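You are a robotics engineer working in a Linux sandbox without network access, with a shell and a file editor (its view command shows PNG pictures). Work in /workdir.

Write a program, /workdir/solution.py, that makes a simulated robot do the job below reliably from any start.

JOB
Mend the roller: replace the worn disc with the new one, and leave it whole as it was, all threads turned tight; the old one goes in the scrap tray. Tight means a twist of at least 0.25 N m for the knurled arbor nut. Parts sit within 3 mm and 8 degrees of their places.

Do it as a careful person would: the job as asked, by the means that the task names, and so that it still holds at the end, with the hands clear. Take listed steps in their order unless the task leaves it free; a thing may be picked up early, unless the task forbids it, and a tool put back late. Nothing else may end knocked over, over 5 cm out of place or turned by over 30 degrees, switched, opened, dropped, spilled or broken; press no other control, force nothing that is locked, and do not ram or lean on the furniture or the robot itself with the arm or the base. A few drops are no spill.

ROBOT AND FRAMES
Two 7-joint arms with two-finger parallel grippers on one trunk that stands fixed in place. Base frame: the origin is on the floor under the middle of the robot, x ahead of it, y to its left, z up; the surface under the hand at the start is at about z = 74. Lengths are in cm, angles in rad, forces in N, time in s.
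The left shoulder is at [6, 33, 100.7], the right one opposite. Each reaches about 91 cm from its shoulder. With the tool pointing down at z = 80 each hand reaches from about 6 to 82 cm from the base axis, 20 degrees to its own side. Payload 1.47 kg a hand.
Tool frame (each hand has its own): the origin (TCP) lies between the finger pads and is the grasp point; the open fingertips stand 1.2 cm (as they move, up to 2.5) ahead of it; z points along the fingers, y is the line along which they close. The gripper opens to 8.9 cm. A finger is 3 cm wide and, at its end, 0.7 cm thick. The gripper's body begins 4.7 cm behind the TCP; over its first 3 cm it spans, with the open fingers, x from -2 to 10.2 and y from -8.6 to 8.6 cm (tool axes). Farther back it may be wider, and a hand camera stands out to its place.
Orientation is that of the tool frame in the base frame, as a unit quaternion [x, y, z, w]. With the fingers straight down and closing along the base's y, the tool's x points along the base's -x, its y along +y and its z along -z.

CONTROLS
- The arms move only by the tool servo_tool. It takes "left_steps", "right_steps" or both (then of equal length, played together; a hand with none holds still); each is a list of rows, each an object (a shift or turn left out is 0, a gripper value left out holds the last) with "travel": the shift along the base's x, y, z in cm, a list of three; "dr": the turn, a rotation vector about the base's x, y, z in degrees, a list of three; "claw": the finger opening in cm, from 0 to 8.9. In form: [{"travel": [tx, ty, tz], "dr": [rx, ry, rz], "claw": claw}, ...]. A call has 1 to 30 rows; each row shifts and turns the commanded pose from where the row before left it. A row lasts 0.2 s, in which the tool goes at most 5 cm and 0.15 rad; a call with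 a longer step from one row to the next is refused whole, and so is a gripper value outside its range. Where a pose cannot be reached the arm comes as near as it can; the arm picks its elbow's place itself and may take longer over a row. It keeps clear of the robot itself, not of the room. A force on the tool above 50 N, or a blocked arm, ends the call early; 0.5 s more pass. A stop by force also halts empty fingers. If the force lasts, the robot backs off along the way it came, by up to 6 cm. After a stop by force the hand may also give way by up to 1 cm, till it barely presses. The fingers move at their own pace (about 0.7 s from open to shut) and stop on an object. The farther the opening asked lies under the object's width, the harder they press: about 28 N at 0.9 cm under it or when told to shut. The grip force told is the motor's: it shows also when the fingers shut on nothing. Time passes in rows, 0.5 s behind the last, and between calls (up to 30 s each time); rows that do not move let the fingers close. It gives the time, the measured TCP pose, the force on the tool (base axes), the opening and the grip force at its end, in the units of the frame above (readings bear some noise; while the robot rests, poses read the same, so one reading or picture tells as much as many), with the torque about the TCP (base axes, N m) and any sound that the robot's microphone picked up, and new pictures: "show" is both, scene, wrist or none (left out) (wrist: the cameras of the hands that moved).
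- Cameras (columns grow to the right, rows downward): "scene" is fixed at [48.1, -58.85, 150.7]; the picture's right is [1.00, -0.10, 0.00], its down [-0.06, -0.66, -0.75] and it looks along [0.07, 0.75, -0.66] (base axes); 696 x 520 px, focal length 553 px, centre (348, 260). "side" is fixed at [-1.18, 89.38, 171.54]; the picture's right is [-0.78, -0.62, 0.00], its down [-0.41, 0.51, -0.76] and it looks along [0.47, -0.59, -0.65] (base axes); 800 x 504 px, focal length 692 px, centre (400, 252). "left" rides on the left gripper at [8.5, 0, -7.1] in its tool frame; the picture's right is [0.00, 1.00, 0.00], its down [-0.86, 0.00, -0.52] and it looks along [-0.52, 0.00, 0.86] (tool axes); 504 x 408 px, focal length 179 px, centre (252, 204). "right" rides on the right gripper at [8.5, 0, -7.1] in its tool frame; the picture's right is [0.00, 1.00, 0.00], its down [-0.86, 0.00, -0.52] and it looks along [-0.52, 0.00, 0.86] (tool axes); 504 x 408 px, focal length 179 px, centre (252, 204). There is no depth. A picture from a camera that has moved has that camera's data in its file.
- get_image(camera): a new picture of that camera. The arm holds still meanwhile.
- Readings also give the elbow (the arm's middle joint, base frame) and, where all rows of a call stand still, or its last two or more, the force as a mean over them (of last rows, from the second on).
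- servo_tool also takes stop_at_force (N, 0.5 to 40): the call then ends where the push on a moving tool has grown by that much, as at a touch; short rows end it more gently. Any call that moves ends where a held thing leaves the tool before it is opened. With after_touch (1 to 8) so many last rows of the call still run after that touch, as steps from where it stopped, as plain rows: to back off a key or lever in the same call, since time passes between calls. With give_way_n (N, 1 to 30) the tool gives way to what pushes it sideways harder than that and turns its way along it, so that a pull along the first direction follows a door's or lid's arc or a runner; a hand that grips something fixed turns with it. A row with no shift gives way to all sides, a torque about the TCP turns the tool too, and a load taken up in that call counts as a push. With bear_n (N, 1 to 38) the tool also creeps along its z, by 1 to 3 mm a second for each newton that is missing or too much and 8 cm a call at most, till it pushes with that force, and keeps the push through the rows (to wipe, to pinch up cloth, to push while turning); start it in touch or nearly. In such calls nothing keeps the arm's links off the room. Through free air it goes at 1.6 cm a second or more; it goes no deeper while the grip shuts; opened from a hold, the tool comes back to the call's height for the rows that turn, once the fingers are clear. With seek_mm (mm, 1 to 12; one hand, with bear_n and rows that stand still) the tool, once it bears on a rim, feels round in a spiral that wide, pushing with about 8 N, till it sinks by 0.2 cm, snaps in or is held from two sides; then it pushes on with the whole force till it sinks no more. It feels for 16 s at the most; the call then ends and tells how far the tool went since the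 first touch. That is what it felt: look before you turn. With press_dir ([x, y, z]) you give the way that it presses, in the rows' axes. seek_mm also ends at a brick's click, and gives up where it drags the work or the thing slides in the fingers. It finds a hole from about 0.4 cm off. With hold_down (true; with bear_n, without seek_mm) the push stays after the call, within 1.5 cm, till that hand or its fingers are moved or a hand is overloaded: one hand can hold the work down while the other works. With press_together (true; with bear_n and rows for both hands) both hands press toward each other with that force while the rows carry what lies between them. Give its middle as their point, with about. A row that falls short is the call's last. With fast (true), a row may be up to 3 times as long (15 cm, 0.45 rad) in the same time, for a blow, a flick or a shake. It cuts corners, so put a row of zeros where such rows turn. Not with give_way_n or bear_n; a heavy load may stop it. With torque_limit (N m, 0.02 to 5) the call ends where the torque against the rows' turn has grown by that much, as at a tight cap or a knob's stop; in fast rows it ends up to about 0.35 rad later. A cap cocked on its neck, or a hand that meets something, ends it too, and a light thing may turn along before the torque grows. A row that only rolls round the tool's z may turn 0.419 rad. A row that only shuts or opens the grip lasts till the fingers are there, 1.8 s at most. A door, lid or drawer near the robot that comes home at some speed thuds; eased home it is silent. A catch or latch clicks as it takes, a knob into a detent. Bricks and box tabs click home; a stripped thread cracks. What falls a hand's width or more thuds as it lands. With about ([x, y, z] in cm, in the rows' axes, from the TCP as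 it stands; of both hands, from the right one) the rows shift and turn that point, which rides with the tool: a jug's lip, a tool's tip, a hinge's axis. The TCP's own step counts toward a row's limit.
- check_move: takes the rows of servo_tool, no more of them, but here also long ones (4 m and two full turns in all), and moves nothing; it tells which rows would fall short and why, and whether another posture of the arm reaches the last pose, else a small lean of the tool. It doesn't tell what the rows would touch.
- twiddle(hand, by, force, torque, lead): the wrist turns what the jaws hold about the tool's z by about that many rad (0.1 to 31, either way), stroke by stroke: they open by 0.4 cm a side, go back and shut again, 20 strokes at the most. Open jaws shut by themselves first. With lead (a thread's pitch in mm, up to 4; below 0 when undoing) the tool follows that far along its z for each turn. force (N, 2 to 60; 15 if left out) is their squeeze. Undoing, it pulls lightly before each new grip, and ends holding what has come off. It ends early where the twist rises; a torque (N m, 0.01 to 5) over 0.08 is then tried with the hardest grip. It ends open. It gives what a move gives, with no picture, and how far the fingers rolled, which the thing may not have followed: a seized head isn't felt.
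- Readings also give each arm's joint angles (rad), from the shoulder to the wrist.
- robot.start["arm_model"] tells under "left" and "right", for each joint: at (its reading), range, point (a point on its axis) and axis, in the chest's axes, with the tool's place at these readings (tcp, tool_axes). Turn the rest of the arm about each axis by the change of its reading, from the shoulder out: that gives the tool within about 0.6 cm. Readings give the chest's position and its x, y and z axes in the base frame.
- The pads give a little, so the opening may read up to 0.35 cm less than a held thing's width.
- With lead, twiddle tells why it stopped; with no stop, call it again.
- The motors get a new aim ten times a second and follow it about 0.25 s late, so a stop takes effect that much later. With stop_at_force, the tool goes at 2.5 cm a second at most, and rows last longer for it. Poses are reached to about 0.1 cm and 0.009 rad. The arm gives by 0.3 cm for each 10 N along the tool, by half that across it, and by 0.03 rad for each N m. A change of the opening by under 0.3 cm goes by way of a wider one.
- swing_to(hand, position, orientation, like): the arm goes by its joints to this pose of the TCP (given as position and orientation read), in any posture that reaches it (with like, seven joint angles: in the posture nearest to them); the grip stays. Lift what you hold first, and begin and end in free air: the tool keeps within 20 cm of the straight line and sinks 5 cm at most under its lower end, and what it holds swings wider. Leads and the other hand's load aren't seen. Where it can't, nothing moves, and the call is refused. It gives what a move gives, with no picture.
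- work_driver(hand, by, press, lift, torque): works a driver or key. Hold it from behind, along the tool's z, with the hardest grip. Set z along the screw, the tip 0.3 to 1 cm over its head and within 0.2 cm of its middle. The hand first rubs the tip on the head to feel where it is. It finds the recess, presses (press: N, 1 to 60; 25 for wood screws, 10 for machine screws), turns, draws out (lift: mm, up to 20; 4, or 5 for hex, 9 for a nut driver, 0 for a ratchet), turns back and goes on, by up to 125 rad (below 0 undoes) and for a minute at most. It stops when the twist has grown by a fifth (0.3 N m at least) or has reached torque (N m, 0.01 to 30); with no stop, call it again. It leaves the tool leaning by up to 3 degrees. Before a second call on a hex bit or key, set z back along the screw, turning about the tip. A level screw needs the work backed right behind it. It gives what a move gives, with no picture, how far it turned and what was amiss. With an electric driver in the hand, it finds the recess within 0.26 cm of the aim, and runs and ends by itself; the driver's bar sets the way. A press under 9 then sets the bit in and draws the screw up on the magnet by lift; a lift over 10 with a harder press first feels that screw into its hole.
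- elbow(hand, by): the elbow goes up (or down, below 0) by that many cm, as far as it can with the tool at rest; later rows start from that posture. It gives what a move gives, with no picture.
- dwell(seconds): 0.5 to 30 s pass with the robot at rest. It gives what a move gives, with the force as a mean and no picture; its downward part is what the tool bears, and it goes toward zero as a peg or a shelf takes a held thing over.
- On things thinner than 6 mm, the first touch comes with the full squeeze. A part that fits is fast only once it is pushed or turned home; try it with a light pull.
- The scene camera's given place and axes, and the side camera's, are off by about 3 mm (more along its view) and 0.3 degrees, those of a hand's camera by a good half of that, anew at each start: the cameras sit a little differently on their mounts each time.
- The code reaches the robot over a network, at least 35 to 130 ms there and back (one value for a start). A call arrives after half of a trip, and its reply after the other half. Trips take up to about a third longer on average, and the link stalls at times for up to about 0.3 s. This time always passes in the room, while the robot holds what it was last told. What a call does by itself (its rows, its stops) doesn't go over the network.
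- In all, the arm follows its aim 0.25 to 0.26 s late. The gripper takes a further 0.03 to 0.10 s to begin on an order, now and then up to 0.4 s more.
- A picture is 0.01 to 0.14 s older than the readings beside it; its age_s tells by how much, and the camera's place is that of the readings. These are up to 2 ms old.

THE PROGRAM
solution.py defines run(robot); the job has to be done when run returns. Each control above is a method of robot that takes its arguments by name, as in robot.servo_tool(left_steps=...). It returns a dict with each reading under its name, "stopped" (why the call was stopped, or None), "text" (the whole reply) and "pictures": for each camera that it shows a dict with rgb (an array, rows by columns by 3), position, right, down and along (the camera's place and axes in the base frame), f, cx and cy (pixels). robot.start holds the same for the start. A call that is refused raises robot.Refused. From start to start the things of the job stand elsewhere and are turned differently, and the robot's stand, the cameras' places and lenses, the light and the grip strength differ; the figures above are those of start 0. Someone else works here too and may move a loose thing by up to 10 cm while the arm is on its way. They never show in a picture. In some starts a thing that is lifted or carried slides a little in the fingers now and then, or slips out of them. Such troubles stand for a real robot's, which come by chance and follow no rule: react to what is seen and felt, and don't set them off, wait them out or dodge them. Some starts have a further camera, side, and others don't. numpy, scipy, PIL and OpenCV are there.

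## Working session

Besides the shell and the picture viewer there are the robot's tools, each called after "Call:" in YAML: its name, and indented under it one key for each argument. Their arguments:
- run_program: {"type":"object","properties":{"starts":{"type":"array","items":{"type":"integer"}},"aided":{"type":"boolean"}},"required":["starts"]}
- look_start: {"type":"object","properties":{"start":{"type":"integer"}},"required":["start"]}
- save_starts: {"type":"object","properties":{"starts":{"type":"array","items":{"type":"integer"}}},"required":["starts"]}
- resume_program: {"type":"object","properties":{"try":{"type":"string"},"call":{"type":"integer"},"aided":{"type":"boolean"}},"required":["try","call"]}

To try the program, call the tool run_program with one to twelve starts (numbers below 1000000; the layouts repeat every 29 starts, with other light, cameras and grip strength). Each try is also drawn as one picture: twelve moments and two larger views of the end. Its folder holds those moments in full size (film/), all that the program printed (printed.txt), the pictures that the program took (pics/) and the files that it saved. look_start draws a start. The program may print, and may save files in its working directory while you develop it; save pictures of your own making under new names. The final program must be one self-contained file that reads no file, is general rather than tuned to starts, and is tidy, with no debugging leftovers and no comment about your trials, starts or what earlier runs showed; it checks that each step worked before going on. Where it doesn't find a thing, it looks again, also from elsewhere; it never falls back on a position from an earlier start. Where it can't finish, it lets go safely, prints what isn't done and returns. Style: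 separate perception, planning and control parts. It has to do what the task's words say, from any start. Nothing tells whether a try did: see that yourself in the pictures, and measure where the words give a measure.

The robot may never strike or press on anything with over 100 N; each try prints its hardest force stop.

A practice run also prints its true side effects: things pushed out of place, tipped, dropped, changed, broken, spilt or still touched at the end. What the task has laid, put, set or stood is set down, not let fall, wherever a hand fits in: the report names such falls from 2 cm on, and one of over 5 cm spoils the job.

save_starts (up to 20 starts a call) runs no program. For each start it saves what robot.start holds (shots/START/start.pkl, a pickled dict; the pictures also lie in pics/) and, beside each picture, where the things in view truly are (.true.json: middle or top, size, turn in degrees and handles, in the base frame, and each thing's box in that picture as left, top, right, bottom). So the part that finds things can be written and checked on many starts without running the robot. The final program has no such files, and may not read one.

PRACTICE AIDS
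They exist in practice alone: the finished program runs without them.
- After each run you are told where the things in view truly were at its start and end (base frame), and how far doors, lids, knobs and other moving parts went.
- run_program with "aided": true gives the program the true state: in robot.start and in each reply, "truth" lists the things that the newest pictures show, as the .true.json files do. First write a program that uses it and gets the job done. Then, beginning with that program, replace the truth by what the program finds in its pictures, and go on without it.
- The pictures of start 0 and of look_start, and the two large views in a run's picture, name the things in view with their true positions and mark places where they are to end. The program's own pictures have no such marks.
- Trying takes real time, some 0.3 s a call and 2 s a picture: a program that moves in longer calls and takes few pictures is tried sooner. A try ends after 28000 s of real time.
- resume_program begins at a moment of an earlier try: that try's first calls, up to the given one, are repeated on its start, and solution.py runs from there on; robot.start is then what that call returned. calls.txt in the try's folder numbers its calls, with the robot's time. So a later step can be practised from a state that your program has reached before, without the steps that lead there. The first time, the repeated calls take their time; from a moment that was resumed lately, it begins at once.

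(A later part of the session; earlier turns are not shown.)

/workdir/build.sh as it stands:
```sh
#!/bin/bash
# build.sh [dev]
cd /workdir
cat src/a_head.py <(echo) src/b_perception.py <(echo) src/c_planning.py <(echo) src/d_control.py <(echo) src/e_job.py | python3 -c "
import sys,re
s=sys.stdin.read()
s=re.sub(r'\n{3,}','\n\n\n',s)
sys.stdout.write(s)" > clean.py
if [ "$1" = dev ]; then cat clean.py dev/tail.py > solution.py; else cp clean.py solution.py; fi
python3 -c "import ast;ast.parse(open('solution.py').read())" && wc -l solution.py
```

```bash
cd /workdir && cp solution.py exp/last_harness.py && ./build.sh && cmp solution.py old/solution_025.py && cat src/a_head.py src/c_planning.py
```

```text
1968 solution.py
"""Mend the brush roller.

The nut, the flange and the discs and spacers above the worn disc come off the arbor and
wait on the bench, the worn disc goes into the scrap tray, the new one takes its place, and
the rest goes back in reverse order before the nut is turned tight.

Lengths are in cm, angles in rad, forces in N. The file has four parts: perception
(pictures to poses), planning (poses to hand poses), control (the arms) and the job.
"""
from contextlib import suppress
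from dataclasses import dataclass, field, replace
from functools import cache, cached_property
from itertools import combinations, product

import cv2
import numpy as np
from scipy import linalg, ndimage, optimize
from scipy.spatial.transform import Rotation, Slerp

UP = np.array([0.0, 0.0, 1.0])
DOWNWARD = np.diag([1.0, -1.0, -1.0])   # half a turn about x
SIXTH = np.pi / 3


@dataclass(frozen=True)
class Kind:
    """A ring-shaped part. Its frame lies in the middle of its top face, x toward a corner of the bore."""
    name: str
    steps: tuple        # (radius, height) of its cylinders from the top down; the fingers grip the first
    grip_depth: float   # how far the fingertips go under the top face
    bore: float = 1.03  # the bore's mean radius
    hexagonal: bool = True
    fringed: bool = False   # whether the blurred tips of the bristles count as its outline

    @property
    def radius(self):
        return self.steps[0][0]

    @property
    def extent(self):
        return max(radius for radius, _ in self.steps)

    @property
    def height(self):
        return sum(height for _, height in self.steps)

    @property
    def has_brush(self):
        return self.extent > self.radius

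    @property
    def reversible(self):
        return len(self.steps) == 1

    @property
    def opening(self):
        """The gap at which the fingers stand clear of the part."""
        return 2 * self.radius + 1.4

    @cached_property
    def cylinders(self):
        """The radius, the top and the bottom of each step."""
        levels = -np.cumsum([0.0] + [height for _, height in self.steps])
        return [(radius, top, bottom) for (radius, _), top, bottom in zip(self.steps, levels, levels[1:])]

    @cached_property
    def corners(self):
        """Points on all its rims."""
        return np.vstack([circle(radius, 24, z) for radius, *levels in self.cylinders for z in levels])

    def middle(self, pose):
        return pose.apply(-self.height / 2 * UP)

    def levels(self, pose):
        """The heights of its lowest and its highest point."""
        heights = pose.apply(self.corners)[:, 2]
        return heights.min(), heights.max()

    def overturned(self, pose):
        """The pose of the part in the same place with its faces swapped."""
        return pose @ Pose(DOWNWARD, -self.height * UP)

    def stood(self, attitude, spot):
        """The pose in which the part, so turned, rests on a level floor with its middle over that spot."""
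        pose = Pose(attitude, np.zeros(3))
        return pose.shifted(spot - np.append(self.middle(pose)[:2], self.levels(pose)[0]))


HUB_HEIGHT, BRUSH_THICKNESS = 1.0, 1.2
NUT = Kind("nut", ((2.02, 1.35), (1.4, 0.65)), 1.6, bore=0.67, hexagonal=False)
FLANGE = Kind("flange", ((2.7, 1.0),), 0.8)
SPACER = Kind("spacer", ((2.0, 1.0),), 0.8)
DISC = Kind("disc", ((2.0, HUB_HEIGHT), (5.0, BRUSH_THICKNESS)), 0.8)
WORN = replace(DISC, name="worn disc")

BENCH_Z = 74.0          # roughly; it is measured before anything is gripped
ARBOR_HEIGHT = 19.0     # the stud's end, flush with the tight nut, over the bench
STUD_LENGTH = 2.1       # from the stud's end down to the hexagon
PITCH = 0.175
THREAD_START = 1.0      # a loose nut rests this far above its tight place
BORE_APOTHEM = 0.975
CHAMFER = 0.07
CLAMP_RADIUS = 2.6      # of the plates that hold a disc's bristles
PLATE_SIDE, PLATE_HEIGHT = 12.0, 1.5
TRAY_SIDE, TRAY_HEIGHT, TRAY_FLOOR = 16.0, 3.5, 0.4


class Failure(Exception):
    """The job cannot go on."""


class Mishap(Exception):
    """A step went wrong in a way that another look and another try can mend."""


@dataclass(frozen=True)
class Pose:
    R: np.ndarray
    p: np.ndarray

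    @staticmethod
    def level(position, turn=0.0):
        return Pose(spin(turn * UP), np.array(position, float))

    def __matmul__(self, other):
        return Pose(self.R @ other.R, self.R @ other.p + self.p)

    def inverse(self):
        return Pose(self.R.T, -self.R.T @ self.p)

    def apply(self, points):
        return points @ self.R.T + self.p

    def shifted(self, shift):
        return Pose(self.R, self.p + shift)

    def at_height(self, z):
        return self.shifted((z - self.p[2]) * UP)

    @property
    def turn(self):
        """The direction of the x axis, seen from above."""
        return np.arctan2(self.R[1, 0], self.R[0, 0])

    @property
    def tilt(self):
        """The angle between the z axis and straight up."""
        return np.arccos(np.clip(self.R[2, 2], -1.0, 1.0))


def spin(vector):
    return Rotation.from_rotvec(vector).as_matrix()


def spin_vector(matrix):
    return Rotation.from_matrix(matrix).as_rotvec()


def wrap(angle, period=2 * np.pi):
    return (angle + period / 2) % period - period / 2


def length(vector):
    return np.linalg.norm(vector, axis=-1)


def unit(vector):
    return vector / np.maximum(length(vector), 1e-9)[..., None]


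def toward(heading):
    return np.array([np.cos(heading), np.sin(heading), 0.0])


def circle(radius, count, z=0.0):
    angles = np.arange(count) * 2 * np.pi / count
    return np.column_stack([radius * np.cos(angles), radius * np.sin(angles), np.full(count, z)])


def finger_reach(gap):
    """How far the fingertips stand ahead of the TCP at this opening."""
    return np.interp(gap, [0, 2, 3, 4, 5, 6, 7, 8.9], [2.45, 2.55, 2.52, 2.45, 2.33, 2.15, 1.9, 1.25])



# -------------------------------------------------------------------------------- planning

SHOULDERS = {"left": np.array([6.0, 33.0, 100.7]), "right": np.array([6.0, -33.0, 100.7])}
ARM_SPAN, WRIST_OUT, WRIST_UP = 64.75, 7.6, 24.7    # shoulder to wrist; wrist to TCP with the fingers down
CRAMPED = 22.0          # a hand keeps this far from its shoulder and ahead of the trunk
HEADINGS = np.linspace(-2.3, 2.3, 23)               # the wrist's range, as against the shoulder's bearing
HOVER = 9.0             # the TCP's height over the bench at which a held part clears the tray
OPEN = 8.9
ON_ARBOR, IN_HAND, ON_BENCH, ASKEW, LOST = "on the arbor", "in the hand", "on the bench", "askew", "lost"

# Where on the pads a part's middle may lie: (along the tool's x, short of the fingertips).
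PAD_SPOTS = ((0.0, 0.8), (0.0, 0.3), (1.1, 0.8), (-1.1, 0.8), (1.1, 0.3), (-1.1, 0.3), (1.25, 0.15), (-1.25, 0.15))

# A disc on its back is too wide for the fingers. One fingertip goes under its brush and tips it up; it is
# then held by the edge and laid over. The fingertip's stations are (distance short of the middle, height).
SHOVEL_GAP, SHOVEL_CANT = 3.2, np.pi / 4
SCOOP = ((6.2, 0.6), (3.9, 0.6), (3.5, 1.4), (2.9, 2.6), (2.0, 4.2), (0.9, 5.8), (-0.5, 6.9), (-1.3, 6.5))
LAY = ((2.3, 6.0), (2.3, 4.0), (3.2, 2.2), (6.5, 2.2))


def hand_pose(position, heading, slant=0.0, cant=0.0):
    """Fingers down with the camera's side toward `heading`; a slant raises that side, a cant lowers the +y finger."""
    return Pose(spin(heading * UP) @ DOWNWARD @ spin([cant, slant, 0.0]), np.array(position, float))


@cache
def hand_hull(gap):
    """Points on the fingers, the gripper's body, the camera and the wrist, in the tool frame."""
    half = gap / 2
    boxes = (((-1.5, 1.5), (half, half + 0.7), (0.5, finger_reach(gap))),
             ((-1.5, 1.5), (half, half + 1.7), (-2.5, 0.5)),
             ((-2.0, 2.0), (0.0, half + 4.2), (-7.0, -2.5)),
             ((-2.7, 11.0), (0.0, 2.5), (-12.0, -4.3)),
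             ((-7.0, 0.0), (0.0, 3.0), (-13.0, -7.5)),
             ((-4.0, 4.0), (0.0, 6.0), (-18.0, -7.0)),
             ((-7.0, 7.0), (0.0, 7.0), (-33.0, -18.0)))
    points = np.array([point for box in boxes
                       for point in product(*(np.linspace(low, high, int((high - low) / 3) + 2) for low, high in box))])
    return np.vstack([points, points * [1, -1, 1]])


def forearm_hull(side, hand):
    """Points under the forearm, which rises from the wrist toward the elbow."""
    wrist = hand.apply(-WRIST_UP * UP)
    along = unit(SHOULDERS[side] + 25.0 * UP - wrist)
    return np.vstack([wrist + distance * along + circle(5.0, 6, -4.0) for distance in (8.0, 16.0, 24.0)])


def bearing(side, position):
    """The direction from the shoulder; as a heading, it leaves the wrist in the middle of its range."""
    return np.arctan2(position[1] - SHOULDERS[side][1], position[0] - SHOULDERS[side][0])


def reach_left(side, xy, z):
    """How much farther out than this a hand with its fingers down could go at that height."""
    rise = z + WRIST_UP - SHOULDERS[side][2]
    return np.sqrt(ARM_SPAN ** 2 - rise ** 2) + WRIST_OUT - length(xy[..., :2] - SHOULDERS[side][:2])


def overreach(side, hand):
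    """How much too far out a hand of any attitude is."""
    upright = hand.apply(-WRIST_UP * UP) - WRIST_UP * UP
    needed = WRIST_OUT * (1 + hand.R[2, 2]) + 3.0 * length(hand.R[:2, 2])
    return max(needed - reach_left(side, upright, upright[2]), 0.0)


def within_reach(side, hand):
    """The pose, shifted toward the shoulder or away from it as far as the arm needs."""
    outward = max(CRAMPED - length((hand.p - SHOULDERS[side])[:2]), 0.0) - overreach(side, hand)
    return hand.shifted(outward * toward(bearing(side, hand.p)) + [max(CRAMPED - hand.p[0], 0.0), 0.0, 0.0])


def rest_pose(side):
    position = [30.0, np.sign(SHOULDERS[side][1]) * 38.0, BENCH_Z + 38.0]
    return hand_pose(position, bearing(side, position))


def survey_poses():
    """Poses high over the bench from which the hands' cameras look across it."""
    for x, y in ((42.0, 12.0), (52.0, 35.0)):
        for side in SHOULDERS:
            position = [x, np.sign(SHOULDERS[side][1]) * y, BENCH_Z + 38.0]
            for offset in (2.2, -2.2):
                yield side, hand_pose(position, bearing(side, position) + offset)


def arch(heights):
    """The lowest line without dips that passes over these evenly spaced heights."""
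    places = np.arange(len(heights))
    return np.max([np.interp(places, pair, heights[list(pair)], left=0.0, right=0.0)
                   for pair in combinations(places, 2)], axis=0)


# A grip is the pose of a held part in the tool frame.

def grip_height(kind, top):
    """The TCP's height for gripping an upright part whose top face is at `top`."""
    return top - kind.grip_depth + finger_reach(2 * kind.radius)


def pinch(way, overlap):
    """The grip on the edge of a disc's brush; the hub is on the side `way` of the tool's y."""
    place = [0.0, way * (HUB_HEIGHT + BRUSH_THICKNESS / 2), finger_reach(BRUSH_THICKNESS) + DISC.extent - overlap]
    return Pose(spin([-way * np.pi / 2, 0.0, 0.0]), np.array(place))


def is_pinch(grip):
    return abs(grip.R[1, 2]) > 0.7


def grip_width(kind, grip):
    return BRUSH_THICKNESS if is_pinch(grip) else 2 * kind.radius


@cache
def grips(kind):
    """Ways to hold a part: across its rim at any angle, and a disc also by the edge of its brush."""
    hull, tips = hand_hull(2 * kind.radius), finger_reach(2 * kind.radius)
    centred = Pose.level(kind.steps[0][1] / 2 * UP)
    across = [Pose(spin([0.0, angle, 0.0]) @ DOWNWARD, np.array([x, 0.0, tips - depth])) @ centred
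              for angle in np.arange(32) * np.pi / 16 for x, depth in PAD_SPOTS]
    if not kind.has_brush:
        return across
    over_brush = [grip for grip in across if grip.inverse().apply(hull)[:, 2].min() > 0.05 - HUB_HEIGHT]
    return over_brush + [pinch(1, 1.0), pinch(-1, 1.0)]


def levelling(grip):
    """The slant and the cant with which a hand on the bench brings its load nearest to upright."""
    axis = grip.R[:, 2]
    if is_pinch(grip):
        return 0.0, -np.sign(axis[1]) * SHOVEL_CANT
    return np.clip(np.arctan2(axis[0], -axis[2]), -0.5, 0.9), 0.0


def shovel_path(spot, heading, cant, stations):
    """The poses of a canted hand whose lower fingertip passes the stations for a disc over this spot."""
    hand = hand_pose(spot, heading, cant=cant)
    tip = hand.R @ [0.0, np.sign(cant) * SHOVEL_GAP / 2, finger_reach(SHOVEL_GAP)]
    ahead = toward(heading + np.sign(cant) * np.pi / 2)
    return [hand.shifted(height * UP - short * ahead - tip) for short, height in stations]


def set_down_path(kind, grip, spot, heading):
    """The hand's pose at which its load touches down on this spot, and those by which it then withdraws."""
    slant, cant = levelling(grip)
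    if cant:
        return shovel_path(spot, heading, cant, LAY)
    hand = kind.stood(hand_pose(spot, heading, slant).R @ grip.R, spot) @ grip.inverse()
    return [hand.shifted(max(spot[2] - hand.apply(hand_hull(2 * kind.radius))[:, 2].min(), 0.0) * UP)]


@dataclass
class Plan:
    """A hand's poses at a part on the bench, with its opening there and the grip, if any, that it gets."""
    path: list
    opening: float
    grip: Pose = None
    cost: float = 0.0


def direct_grasps(kind, pose):
    """Plans to take a part as it lies, which cost the more the less they allow it to be righted."""
    floor = kind.levels(pose)[0]
    for face in [pose, kind.overturned(pose)][:1 + kind.reversible]:
        steepest = np.arctan2(face.R[2, 1], face.R[2, 0])
        for grip in grips(kind):
            width = grip_width(kind, grip)
            left_over = (hand_pose(np.zeros(3), 0.0, *levelling(grip)) @ grip).tilt
            for turn in steepest + np.arange(16) * np.pi / 8:
                hand = face @ Pose.level(np.zeros(3), turn) @ grip.inverse()
                lean = np.pi - hand.tilt
                if lean < 1.0 and hand.apply(hand_hull(width))[:, 2].min() > floor + 0.1:
                    cost = 3.0 * max(left_over - 0.4, 0.0) + 0.5 * (lean + left_over) + 2.0 * abs(hand.R[2, 1])
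                    cost += 0.6 * abs(kind.middle(grip)[0]) - 0.3 * (finger_reach(width) - kind.middle(grip)[2])
                    yield Plan([hand.shifted(-2.5 * hand.R[:, 2]), hand], width + 2.0, grip, cost)


def scoops(kind, pose):
    """Plans to take a disc that lies on its back, from the sides where its brush stands off the floor."""
    floor, rim = kind.levels(pose)[0], pose.apply(circle(kind.extent, 48, -HUB_HEIGHT))
    for heading, way in product(np.arange(24) * np.pi / 12, (1, -1)):
        ahead = toward(heading + way * np.pi / 2)
        edge = rim[np.argmin(rim @ ahead)]
        raised = edge[2] - HUB_HEIGHT - floor
        if raised > -0.15:
            spot = np.append((edge + kind.extent * ahead)[:2], floor + max(raised, 0.0))
            yield Plan(shovel_path(spot, heading, way * SHOVEL_CANT, SCOOP), SHOVEL_GAP, pinch(way, 1.0), abs(raised))


@dataclass(eq=False)
class Part:
    kind: Kind
    pose: Pose          # where it was last seen or put
< truncated lines 381-404 >
..., 0.0) - self.radius

    def room(self, points):
        return np.maximum(self.beside(points), points[:, 2] - self.top.p[2]).min()


@dataclass
class Layout:
    """What is known of the work place, and where the hands may go in it."""
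    arbor: np.ndarray           # the stud's end
    tray: Pose
    parts: list
    plate: Pose = None
    grid: BenchMap = None
    open_map: np.ndarray = None
    blocked: list = field(default_factory=list)
    axis_places: list = field(default_factory=list)
    hexagon_turns: list = field(default_factory=list)

    @property
    def bench(self):
        return self.arbor[2] - ARBOR_HEIGHT

    def map_bench(self, views):
        """Sets the tray and the new disc at the bench's height, and maps the plate and the bare bench."""
        spare, = self.parts
        spare.pose = spare.pose.at_height(self.bench + DISC.height)
        self.tray = self.tray.at_height(self.bench + TRAY_FLOOR)
        self.grid = BenchMap(self.bench)
        self.plate = find_plate(self.grid, views, self.arbor[:2])
        known = [(self.arbor[:2], 10.5), (spare.place, DISC.extent + 2.0), (self.tray.p[:2], 14.0)]
        self.open_map = open_bench(self.grid, views, known)

    def nearest_side(self, xy):
        return max(SHOULDERS, key=lambda side: reach_left(side, xy, self.bench))

    def reaches(self, side, xy):
        uncramped = min(xy[0], length(xy[:2] - SHOULDERS[side][:2])) > CRAMPED
        return uncramped and reach_left(side, xy, self.bench + HOVER) > 0.7

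    def side_for(self, xy):
        """The side that works at the arbor if it reaches this place too, else the one that does better."""
        sides = [self.nearest_side(self.arbor), *SHOULDERS]
        return next((side for side in sides if self.reaches(side, xy)), self.nearest_side(xy))

    def mapped(self, points):
        """How far the points lie inside the bench that is known to be open."""
        return self.grid.value(self.open_map, points[:, :2])

    # The arbor

    @property
    def travel_height(self):
        """The TCP's height at which a held part passes over the stud."""
        heights = self.arbor[2] + np.arange(4.4, 6.05, 0.1)
        reached = reach_left(self.nearest_side(self.arbor), self.arbor, heights) > 0.05
        return heights[reached].max(initial=heights[0])

    def note_axis(self, pose):
        """Takes in the pose that a part had on the arbor."""
        self.axis_places.append(pose.p[:2])
        self.arbor = np.append(np.median(self.axis_places, axis=0), self.arbor[2])

    @property
    def hexagon_turn(self):
        turns = np.array(self.hexagon_turns)
        middle = min(turns, key=lambda turn: np.abs(wrap(turns - turn, SIXTH)).sum())
        return middle + np.median(wrap(turns - middle, SIXTH))

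    def arbor_hand(self, z, offset=0.0):
        return hand_pose([*self.arbor[:2], z], bearing(self.nearest_side(self.arbor), self.arbor) + offset)

    def calibration_poses(self, attempt):
        """Poses just over the nut: two beside it, which tell the camera's distance, and four round its axis."""
        spread = 1.0 - 0.2 * (attempt % 3)
        beside = [self.arbor_hand(self.arbor[2] + 2.2) @ Pose.level([-4.0, y / spread, 0.0]) for y in (4.0, -4.0)]
        return beside + [self.arbor_hand(self.arbor[2] + 1.9, spread * offset) for offset in (-0.8, -2.2, 0.8, 2.2)]

    def threading_hand(self, kind, grip, top, twist):
        """The hand's pose that brings the held part, level and in line with the arbor, to the height `top`."""
        turn = (self.arbor_hand(top) @ grip).turn
        if kind.hexagonal:
            turn += wrap(self.hexagon_turn - turn, SIXTH)
        return Pose.level([*self.arbor[:2], top], turn + twist) @ grip.inverse()

    # Keeping clear

    def blocks(self, but=None):
        """The obstacles on the bench, leaving out the given part."""
        stack = min([part.seat - part.kind.height for part in self.parts if part.seat and part.where != ON_ARBOR],
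                    default=self.arbor[2])
        stud, half = Pose.level(self.arbor), TRAY_SIDE / 2
        blocks = [Block(stud, 1.3), Block(stud.at_height(stack), DISC.extent + 0.3),
                  Block(self.plate, 0.2, (PLATE_SIDE / 2, PLATE_SIDE / 2))]
        blocks += [Block(self.tray @ Pose.level(half * toward(turn) + (TRAY_HEIGHT - TRAY_FLOOR) * UP, turn), 0.6,
                         (0.0, half)) for turn in np.arange(4) * np.pi / 2]
        blocks += [Block(Pose.level([*part.place, part.kind.levels(part.pose)[1]]), part.kind.extent)
                   for part in self.parts if part.where in (ON_BENCH, ASKEW) and part is not but]
        return blocks + [Block(Pose.level([*xy, self.bench + TRAY_HEIGHT]), 3.0) for xy in self.blocked]

    def clear_heights(self, hands, hull, margin):
        """For each of these poses, the least height of the TCP at which the hull keeps this margin."""
        blocks, heights = self.blocks(), []
        for hand in hands:
            points = hand.at_height(0.0).apply(hull)
            tops = np.max([np.where(block.beside(points) < margin, block.top.p[2], self.bench) for block in blocks],
                          axis=0)
            tops[(self.mapped(points) < 0.0) & (points[:, 0] > self.arbor[0])] = self.travel_height
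            heights.append((tops + margin - points[:, 2]).max())
        return np.array(heights)

    def low_course(self, side, course, hull):
        """The poses of a course, at the least heights at which the hull passes over everything on the way."""
        ceiling = self.travel_height + max(hull[:, 2].max() - 4.5, 0.0)
        heights = np.maximum(self.clear_heights(course, hull, 2.5), self.bench + HOVER)
        heights[-1] = max(heights[-1], course[-1].p[2])
        heights = np.minimum(heights, ceiling)
        heights[0] = max(heights[0], course[0].p[2])
        return [within_reach(side, hand.at_height(z)) for hand, z in zip(course, arch(heights))]

    def ranked(self, side, plans, part, attempt=0):
        """(room, plan) for each plan, best first; later attempts favour other headings."""
        blocks, favoured = self.blocks(part), (0.0, 1.3, -1.3, 2.2, -2.2)[attempt % 5]
        rated = []
        for plan in plans:
            first = plan.path[0]
            swept = np.vstack([hand.apply(hand_hull(plan.opening)) for hand in plan.path] + [forearm_hull(side, first)])
            room = min(block.room(swept) for block in blocks)
            mapped = self.mapped(swept[swept[:, 0] > first.p[0] - 3.0]).min()
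            offset = wrap(first.turn - bearing(side, first.p))
            strain = 10.0 * max(abs(offset) - HEADINGS[-1] - 0.05, 0.0) + 2.0 * overreach(side, first)
            merit = min(room, 3.0) + 4.0 * min(room - 0.5, 0.0) + 0.4 * (min(mapped, 3.0) - abs(offset - favoured))
            rated.append((merit - strain - plan.cost, room, plan))
        return [entry[1:] for entry in sorted(rated, key=lambda entry: -entry[0])]

    # Taking up and setting down

    def upright_grasp(self, side, part, attempt=0):
        """The room and the plan for taking a part that lies flat, with the fingers straight down."""
        position = [*part.place, grip_height(part.kind, part.pose.p[2])]
        plans = [Plan([hand_pose(position, heading)], 2 * part.kind.radius + 2.0)
                 for heading in bearing(side, position) + HEADINGS]
        return self.ranked(side, plans, part, attempt)[0]

    def regrasps(self, side, part, attempt):
        """Plans, best first, to take a part that lies askew."""
        on_its_back = part.kind.has_brush and part.pose.tilt > 2.45
        plans = (scoops if on_its_back else direct_grasps)(part.kind, part.pose)
        return [plan for room, plan in self.ranked(side, plans, part, attempt) if room > -0.2]

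    def nudges(self, side, part, attempt):
        """Plans, best first, to push a part toward a freer place with the shut fingers."""
        kind, blocks, plans = part.kind, self.blocks(part), []
        lowest, highest = kind.levels(part.pose)
        middle = np.append(part.place, max(lowest + 0.4, (lowest + highest) / 2 - 1.0) + finger_reach(0.0))
        for way, aside in product(circle(1.0, 16), (0.0, 1.2, -1.2)):
            line = middle + aside * np.cross(UP, way) + np.linspace(-kind.extent - 3.0, 2.0, 4)[:, None] * way
            goal = middle + (kind.extent + 3.0) * way
            freedom = min(block.beside(goal) for block in blocks) - kind.extent
            if freedom > -3.0 and self.mapped(np.vstack([line, goal])).min() > 1.5:
                plans += [Plan([hand_pose(point, heading) for point in line], 0.0, cost=abs(aside) - min(freedom, 2.0))
                          for heading in bearing(side, middle) + HEADINGS[::2]]
        return [plan for room, plan in self.ranked(side, plans, part, attempt) if room > 0.1]

    def set_downs(self, side, part, grip, spot):
        """Plans, best first, to set a held part down on this spot."""
        opening = SHOVEL_GAP if is_pinch(grip) else part.kind.opening
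        plans = [Plan(set_down_path(part.kind, grip, spot, heading), opening)
                 for heading in bearing(side, spot) + HEADINGS]
        return [plan for _, plan in self.ranked(side, plans, part)]

    def free_spot(self, sides, part, near):
        """A spot on the bench, not far from `near` and with room round it, that all these hands reach."""
        xy = self.grid.xy
        room = np.min([block.beside(xy) for block in self.blocks(part)], axis=0)
        usable = (room > 6.5) & (length(xy - self.arbor[:2]) > 16.0) & (length(xy - self.tray.p[:2]) > TRAY_SIDE / 2)
        for side in sides:
            usable &= reach_left(side, xy, self.bench + HOVER) > 3.0
            usable &= np.minimum(xy[..., 0], length(xy - SHOULDERS[side][:2])) > CRAMPED + 5.0
        cost = length(xy - near) + 1.5 * np.maximum(13.0 - self.open_map, 0.0) + 1.5 * np.maximum(10.0 - room, 0.0)
        cost += 1.5 * np.maximum(np.abs(xy[..., 0] - self.arbor[0] + 10.0) - 9.0, 0.0)
        cost += 100 * (self.open_map < part.kind.extent + 1.0)
        if not usable.any():
            raise Failure("there is no free place on the bench")
        return np.append(self.grid.best(np.where(usable, -cost, -np.inf))[0], self.bench)

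    def tray_spot(self, side):
        """The spot nearest to the tray's middle at which this hand can lay a disc in it, or None."""
        shift = toward(bearing(side, self.tray.p)) * min(reach_left(side, self.tray.p, self.bench + HOVER) - 0.8, 0.0)
        return self.tray.p + shift if np.abs(shift @ self.tray.R).max() < 1.9 else None

    def over_tray(self, xy):
        return np.abs((xy - self.tray.p[:2]) @ self.tray.R[:2, :2]).max() < TRAY_SIDE / 2 - 0.5

    def in_tray(self, part):
        return self.over_tray(part.place) and part.kind.levels(part.pose)[1] < self.bench + TRAY_HEIGHT

    # Lost parts

    def unclaimed(self, part):
        """The cells on which the part is not to be mistaken for the roller or for another part."""
        alike = [other.place for other in self.parts if other is not part and other.where in (ON_BENCH, ASKEW)
                 and (other.kind is part.kind or part.kind in (NUT, FLANGE))]
        cells = length(self.grid.xy - self.arbor[:2]) > DISC.extent
        return np.all([cells] + [length(self.grid.xy - xy) > max(part.kind.extent, 2.5) for xy in alike], axis=0)

    @property
    def nooks(self):
        """The cells at the plate and the tray, where a part has little bare bench round it."""
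        return np.minimum(length(self.grid.xy - self.arbor[:2]), length(self.grid.xy - self.tray.p[:2])) < 11.0

    def vantages(self, part):
        """Poses from which to look for a lost part: over its last place, then ever farther round the roller."""
        stops = [(part.place, 1.5), (part.place, -1.5)]
        for radius, count in ((17.0, 6), (40.0, 10)):
            ring = self.arbor + circle(radius, count)
            ring = ring[self.mapped(ring) > 5.0, :2]
            stops += [(xy, 0.0) for xy in ring[np.argsort(length(ring - part.place))]]
        sides = [self.side_for(xy) for xy, _ in stops]
        return [(side, hand_pose([*xy, self.travel_height], bearing(side, xy) + offset))
                for side, (xy, offset) in zip(sides, stops)]

    def leads(self, part, sightings):
        """The places that are worth a close look, likeliest first."""
        if not sightings:
            return []
        places = np.array([part.kind.middle(seen.pose)[:2] for seen in sightings])
        merits = np.array([seen.support for seen in sightings]) - 0.02 * length(places - part.place)
        merits -= 0.5 * (self.mapped(places) < 3.0)
        return [places[index] for index in np.argsort(-merits) if merits[index] > -0.6]

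    def close_poses(self, side, xy, kind):
        """Three poses, as low as there is room for, from which the hand's camera sees this place."""
        hands = [hand_pose(np.append(xy, 0.0) - 2.5 * toward(heading), heading)
                 for heading in bearing(side, xy) + np.array([1.8, 0.0, -1.8])]
        heights = np.maximum(self.clear_heights(hands, hand_hull(OPEN), 1.5), self.bench + 2 * kind.extent + 3.5)
        return [hand.at_height(z) for hand, z in zip(hands, heights)]

    def floor_at(self, xy):
        return self.tray.p[2] if self.over_tray(xy) else self.bench

    def rest_height(self, part, pose):
        """The height of what the part would lie on in this pose."""
        place, lowest = part.kind.middle(pose)[:2], part.kind.levels(pose)[0]
        tops = [block.top.p[2] for block in self.blocks(part) if block.beside(place) < 0.0]
        return max([self.floor_at(place)] + [top for top in tops if top < lowest + 0.7])

    def credence(self, part, seen):
        """A close sighting's support, less where the part would not rest or the fingers have found nothing."""
        afloat = abs(part.kind.levels(seen.pose)[0] - self.rest_height(part, seen.pose)) > 0.7
        misses = sum(length(part.kind.middle(seen.pose)[:2] - xy) < 2.0 for xy in part.missed)
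        return seen.support - 0.6 * afloat - 0.3 * misses

    def note_fallen(self, part, pose):
        """Takes in the pose in which a lost part is seen, and whether it can be picked up as it lies."""
        kind = part.kind
        if kind.reversible and pose.tilt > np.pi / 2:
            pose = kind.overturned(pose)
        place, lowest, rest = kind.middle(pose)[:2], kind.levels(pose)[0], self.rest_height(part, pose)
        lean = np.cross(pose.R[:, 2], np.sign(pose.R[2, 2]) * UP)
        attitude = spin(lean * (length(lean) < 0.07)) @ pose.R
        part.pose = kind.stood(attitude, np.append(place, rest if lowest < rest + 0.7 else lowest))
        side = self.side_for(place)
        flat = part.pose.tilt < 0.01 and kind.levels(part.pose)[0] < self.floor_at(place) + 0.1
        handy = flat and self.reaches(side, place) and self.upright_grasp(side, part)[0] > 0.6
        part.where = ON_BENCH if handy else ASKEW
```

```bash
cd /workdir && cat src/d_control.py
```

```text
# --------------------------------------------------------------------------------- control

def rows_along(poses, step, eased=False):
    """Rows that lead through the poses, none longer than `step` or turning too far."""
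    places, turns = np.array([pose.p for pose in poses]), Rotation.from_matrix([pose.R for pose in poses])
    efforts = np.maximum(length(np.diff(places, axis=0)) / step, (turns[1:] * turns[:-1].inv()).magnitude() / 0.14)
    marks = np.append(0.0, np.cumsum(efforts + 1e-6))
    shares = np.linspace(0.0, 1.0, int(np.ceil(max(marks[-1], 1.0) * (1.5 if eased else 1.0))) + 1)
    times = marks[-1] * (shares * shares * (3 - 2 * shares) if eased else shares)
    places = np.column_stack([np.interp(times, marks, column) for column in places.T])
    return rows_between([Pose(*pair) for pair in zip(Slerp(marks, turns)(times).as_matrix(), places)])


def rows_between(poses):
    return [{"travel": (after.p - before.p).tolist(), "dr": np.degrees(spin_vector(after.R @ before.R.T)).tolist()}
            for before, after in zip(poses, poses[1:])]


class Rig:
    """The robot, its newest readings and its fixed cameras."""

    def __init__(self, robot):
        self.robot, self.readings = robot, robot.start
        self.balances = {camera: bench_colour(picture) for camera, picture in robot.start["pictures"].items()}

    def call(self, control, **arguments):
        try:
            return getattr(self.robot, control)(**arguments)
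        except self.robot.Refused as refusal:
            raise Mishap(f"{control} was refused: {refusal}") from None

    def do(self, control, **arguments):
        """Runs a control that gives readings; returns why it was stopped, if it was."""
        self.readings = self.call(control, **arguments)
        return self.readings["stopped"] or ""

    def picture(self, camera):
        return self.call("get_image", camera=camera)["pictures"][camera]

    def fixed_views(self, pictures=None):
        cameras = [camera for camera in self.balances if camera not in SHOULDERS]
        pictures = pictures or {camera: self.picture(camera) for camera in cameras}
        return [View(pictures[camera], camera_pose(pictures[camera]), self.balances[camera]) for camera in cameras]


class Arm:
    """One arm with its hand, its camera and the part that it holds."""

    def __init__(self, rig, side):
        self.rig, self.side = rig, side
        start = rig.robot.start
        model = start["arm_model"][side]
        self.wrist_sense = -np.sign(np.dot(model["axis"][-1], model["tool_axes"][2]))
        self.eye = self.pose.inverse() @ camera_pose(start["pictures"][side])
        self.first_posture = [*self.reading("joint angles")[:-1], 0.0]
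        self.load = self.grip = None
        self.hindered = False

    def reading(self, name):
        return np.array(self.rig.readings[f"{self.side}_{name}"], float)

    @property
    def pose(self):
        return Pose(Rotation.from_quat(self.reading("orientation")).as_matrix(), self.reading("position"))

    @property
    def gap(self):
        return float(self.reading("finger_gap"))

    @property
    def load_pose(self):
        return self.pose @ self.grip

    def hull(self, opening):
        """Points on the hand and its load, in the tool frame, for a move during which it goes to this opening."""
        parts = [hand_hull(round(self.gap, 1)), hand_hull(opening or round(self.gap, 1))]
        return np.vstack(parts + [self.grip.apply(self.load.kind.corners)] if self.load else parts)

    def view(self, picture):
        return View(picture, self.pose @ self.eye, self.rig.balances[self.side], self.pose, self.gap)

    def look(self):
        self.check_load(self.rig.do("dwell", seconds=0.5))
        return self.view(self.rig.picture(self.side))

    def check_load(self, stopped):
        if self.load and ("left the tool" in stopped or self.gap < grip_width(self.load.kind, self.grip) - 0.7):
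            name = self.load.kind.name
            self.release(LOST)
            raise Mishap(f"the {name} slipped out of the fingers")

    # Moves

    def play(self, rows, **options):
        """Runs the rows; tells whether they ran to their end."""
        for first in range(0, len(rows), 30):
            stopped = self.rig.do("servo_tool", **{f"{self.side}_steps": rows[first:first + 30]}, **options)
            self.check_load(stopped)
            if stopped:
                return False
        return True

    def course(self, goal):
        """Poses from the measured one to the goal, rolling the way that keeps the wrist in its range."""
        start = self.pose
        wrist = self.wrist_sense * self.reading("joint angles")[-1]
        swing = wrap(bearing(self.side, goal.p) - bearing(self.side, start.p))
        roll = wrap(wrist + goal.turn - start.turn - swing) - wrist + swing
        lean = spin_vector(spin(-roll * UP) @ goal.R @ start.R.T)
        return [Pose(spin(share * roll * UP) @ spin(share * lean) @ start.R, start.p + share * (goal.p - start.p))
                for share in np.linspace(0.0, 1.0, 15)]

    def first_feasible(self, plans):
        """The first plan whose path, entered from above, the robot says that this arm can follow; or None."""
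        for plan in plans:
            poses = self.course(within_reach(self.side, plan.path[0].shifted(5.0 * UP)))[::2] + plan.path
            verdict = self.rig.call("check_move", **{f"{self.side}_steps": rows_between(poses)})
            if "every row is in reach" in verdict["text"]:
                return plan
        return None

    def move_along(self, poses, opening=None):
        """A move through free air."""
        rows = rows_along([self.pose, *poses], 3.0 if self.load else 4.5, eased=True)
        if opening is not None:
            rows[0]["claw"] = float(opening)
        if not self.play(rows) or length(self.pose.p - poses[-1].p) > 1.2:
            self.hindered = True
            raise Mishap(f"the {self.side} hand did not get to where it was sent")

    def move(self, goal, opening=None):
        self.move_along(self.course(goal)[1:], opening)

    def unwind(self, goal):
        """Swings by the joints to the goal, in a posture like the first one; needs free air all round."""
        self.hindered = False
        self.check_load(self.rig.do("swing_to", hand=self.side, position=goal.p.tolist(), like=self.first_posture,
                                    orientation=Rotation.from_matrix(goal.R).as_quat().tolist()))

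    def approach(self, goal, step=0.5, guard=5.0):
        """A slow move that stops at a touch; tells whether it got there."""
        return self.play(rows_along([self.pose, goal], step), stop_at_force=guard)

    def lower_to(self, goal):
        if not self.approach(goal) or length(self.pose.p - goal.p) > 0.8:
            self.hindered = True
            raise Mishap(f"the {self.side} hand met something on its way down")

    def follow(self, path):
        """Slow moves through these poses; a touch on the way raises the rest of the path just clear of it."""
        raised = 0.0
        for pose in path:
            goal = pose.shifted(raised * UP)
            if length(self.pose.p - goal.p) > 3.0:
                self.approach(goal.shifted(unit(self.pose.p - goal.p)), step=0.4, guard=6.0)
            if not self.approach(goal, step=0.15, guard=6.0):
                raised += max(self.pose.p[2] - goal.p[2], 0.0) + 0.1
                self.approach(pose.shifted(raised * UP), step=0.15, guard=6.0)
            if length(self.pose.p - goal.p) > 0.9:
                raise Mishap(f"the {self.side} hand met something on its way")

    def settle(self, goal):
        for _ in range(2):
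            if length((self.pose.p - goal.p)[:2]) > 0.08:
                self.approach(goal, step=0.05)

    def rise(self, by):
        self.approach(self.pose.shifted(by * UP), guard=10.0)

    def feel_down(self, expected, beyond):
        """Lowers the hand past the expected pose till it touches; tells whether it did."""
        if self.pose.p[2] > expected.p[2] + 1.0 and not self.approach(expected.shifted(0.6 * UP), guard=4.0):
            self.rise(0.5)
        return not self.approach(expected.shifted(-beyond * UP), step=0.1, guard=4.0)

    def slide(self, by, step=0.3):
        """Moves a part along the arbor, easing off side loads; tells whether it went all the way."""
        goal, stops = self.pose.p[2] + by, 0
        while np.sign(by) * (goal - self.pose.p[2]) > 0.12 and stops < 3:
            side_load = self.reading("force")[:2]
            ease = np.clip(0.02 * side_load, -0.1, 0.1) * (length(side_load) > 1.5)
            height = self.pose.p[2]
            travel = np.append(ease, np.clip(goal - height, -2.0, 2.0))
            count = int(np.ceil(abs(travel[2]) / step))
            ended = self.play([{"travel": (travel / count).tolist()}] * count, stop_at_force=8.0)
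            stops += not ended or abs(self.pose.p[2] - height) < 0.5 * abs(travel[2])
        return stops < 3

    # The fingers

    def set_fingers(self, opening):
        self.play([{"claw": float(opening)}])

    def take(self, part, grip):
        """Shuts the fingers on the part with their full force, but so that they stop short if it is not there."""
        width = grip_width(part.kind, grip)
        self.set_fingers(max(width - 1.4, 0.0))
        if abs(self.gap - width + 0.05) > 0.35:
            self.set_fingers(width + 2.0)
            part.where = LOST
            part.missed.append(part.place)
            raise Mishap(f"the fingers did not close on the {part.kind.name}")
        self.load, self.grip, part.where = part, grip, IN_HAND
        part.missed.clear()

    def take_upright(self, part):
        """Takes a part that stands between the fingers, which centre it as they shut."""
        grip = self.pose.inverse() @ part.pose
        self.take(part, Pose(grip.R, grip.p * [1, 0, 1]))

    def release(self, where):
        part, self.load = self.load, None
        part.pose, part.where = self.load_pose, where
        self.set_fingers(SHOVEL_GAP if is_pinch(self.grip) else part.kind.opening)

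    def twiddle(self, rise, torque):
        """Turns the nut up or down its thread by that height, or till it stops; tells if the torque was reached."""
        way, goal = -float(np.sign(rise)), self.pose.p[2] + rise
        for _ in range(4):
            by = way * np.clip(abs(goal - self.pose.p[2]) / PITCH * 2 * np.pi, 4.0, 31.0)
            stopped = self.rig.do("twiddle", hand=self.side, by=float(by), force=20, torque=torque,
                                  lead=way * 10 * PITCH)
            if stopped or way * (self.pose.p[2] - goal) < 0.1:
                break
        return "torque" in stopped
```

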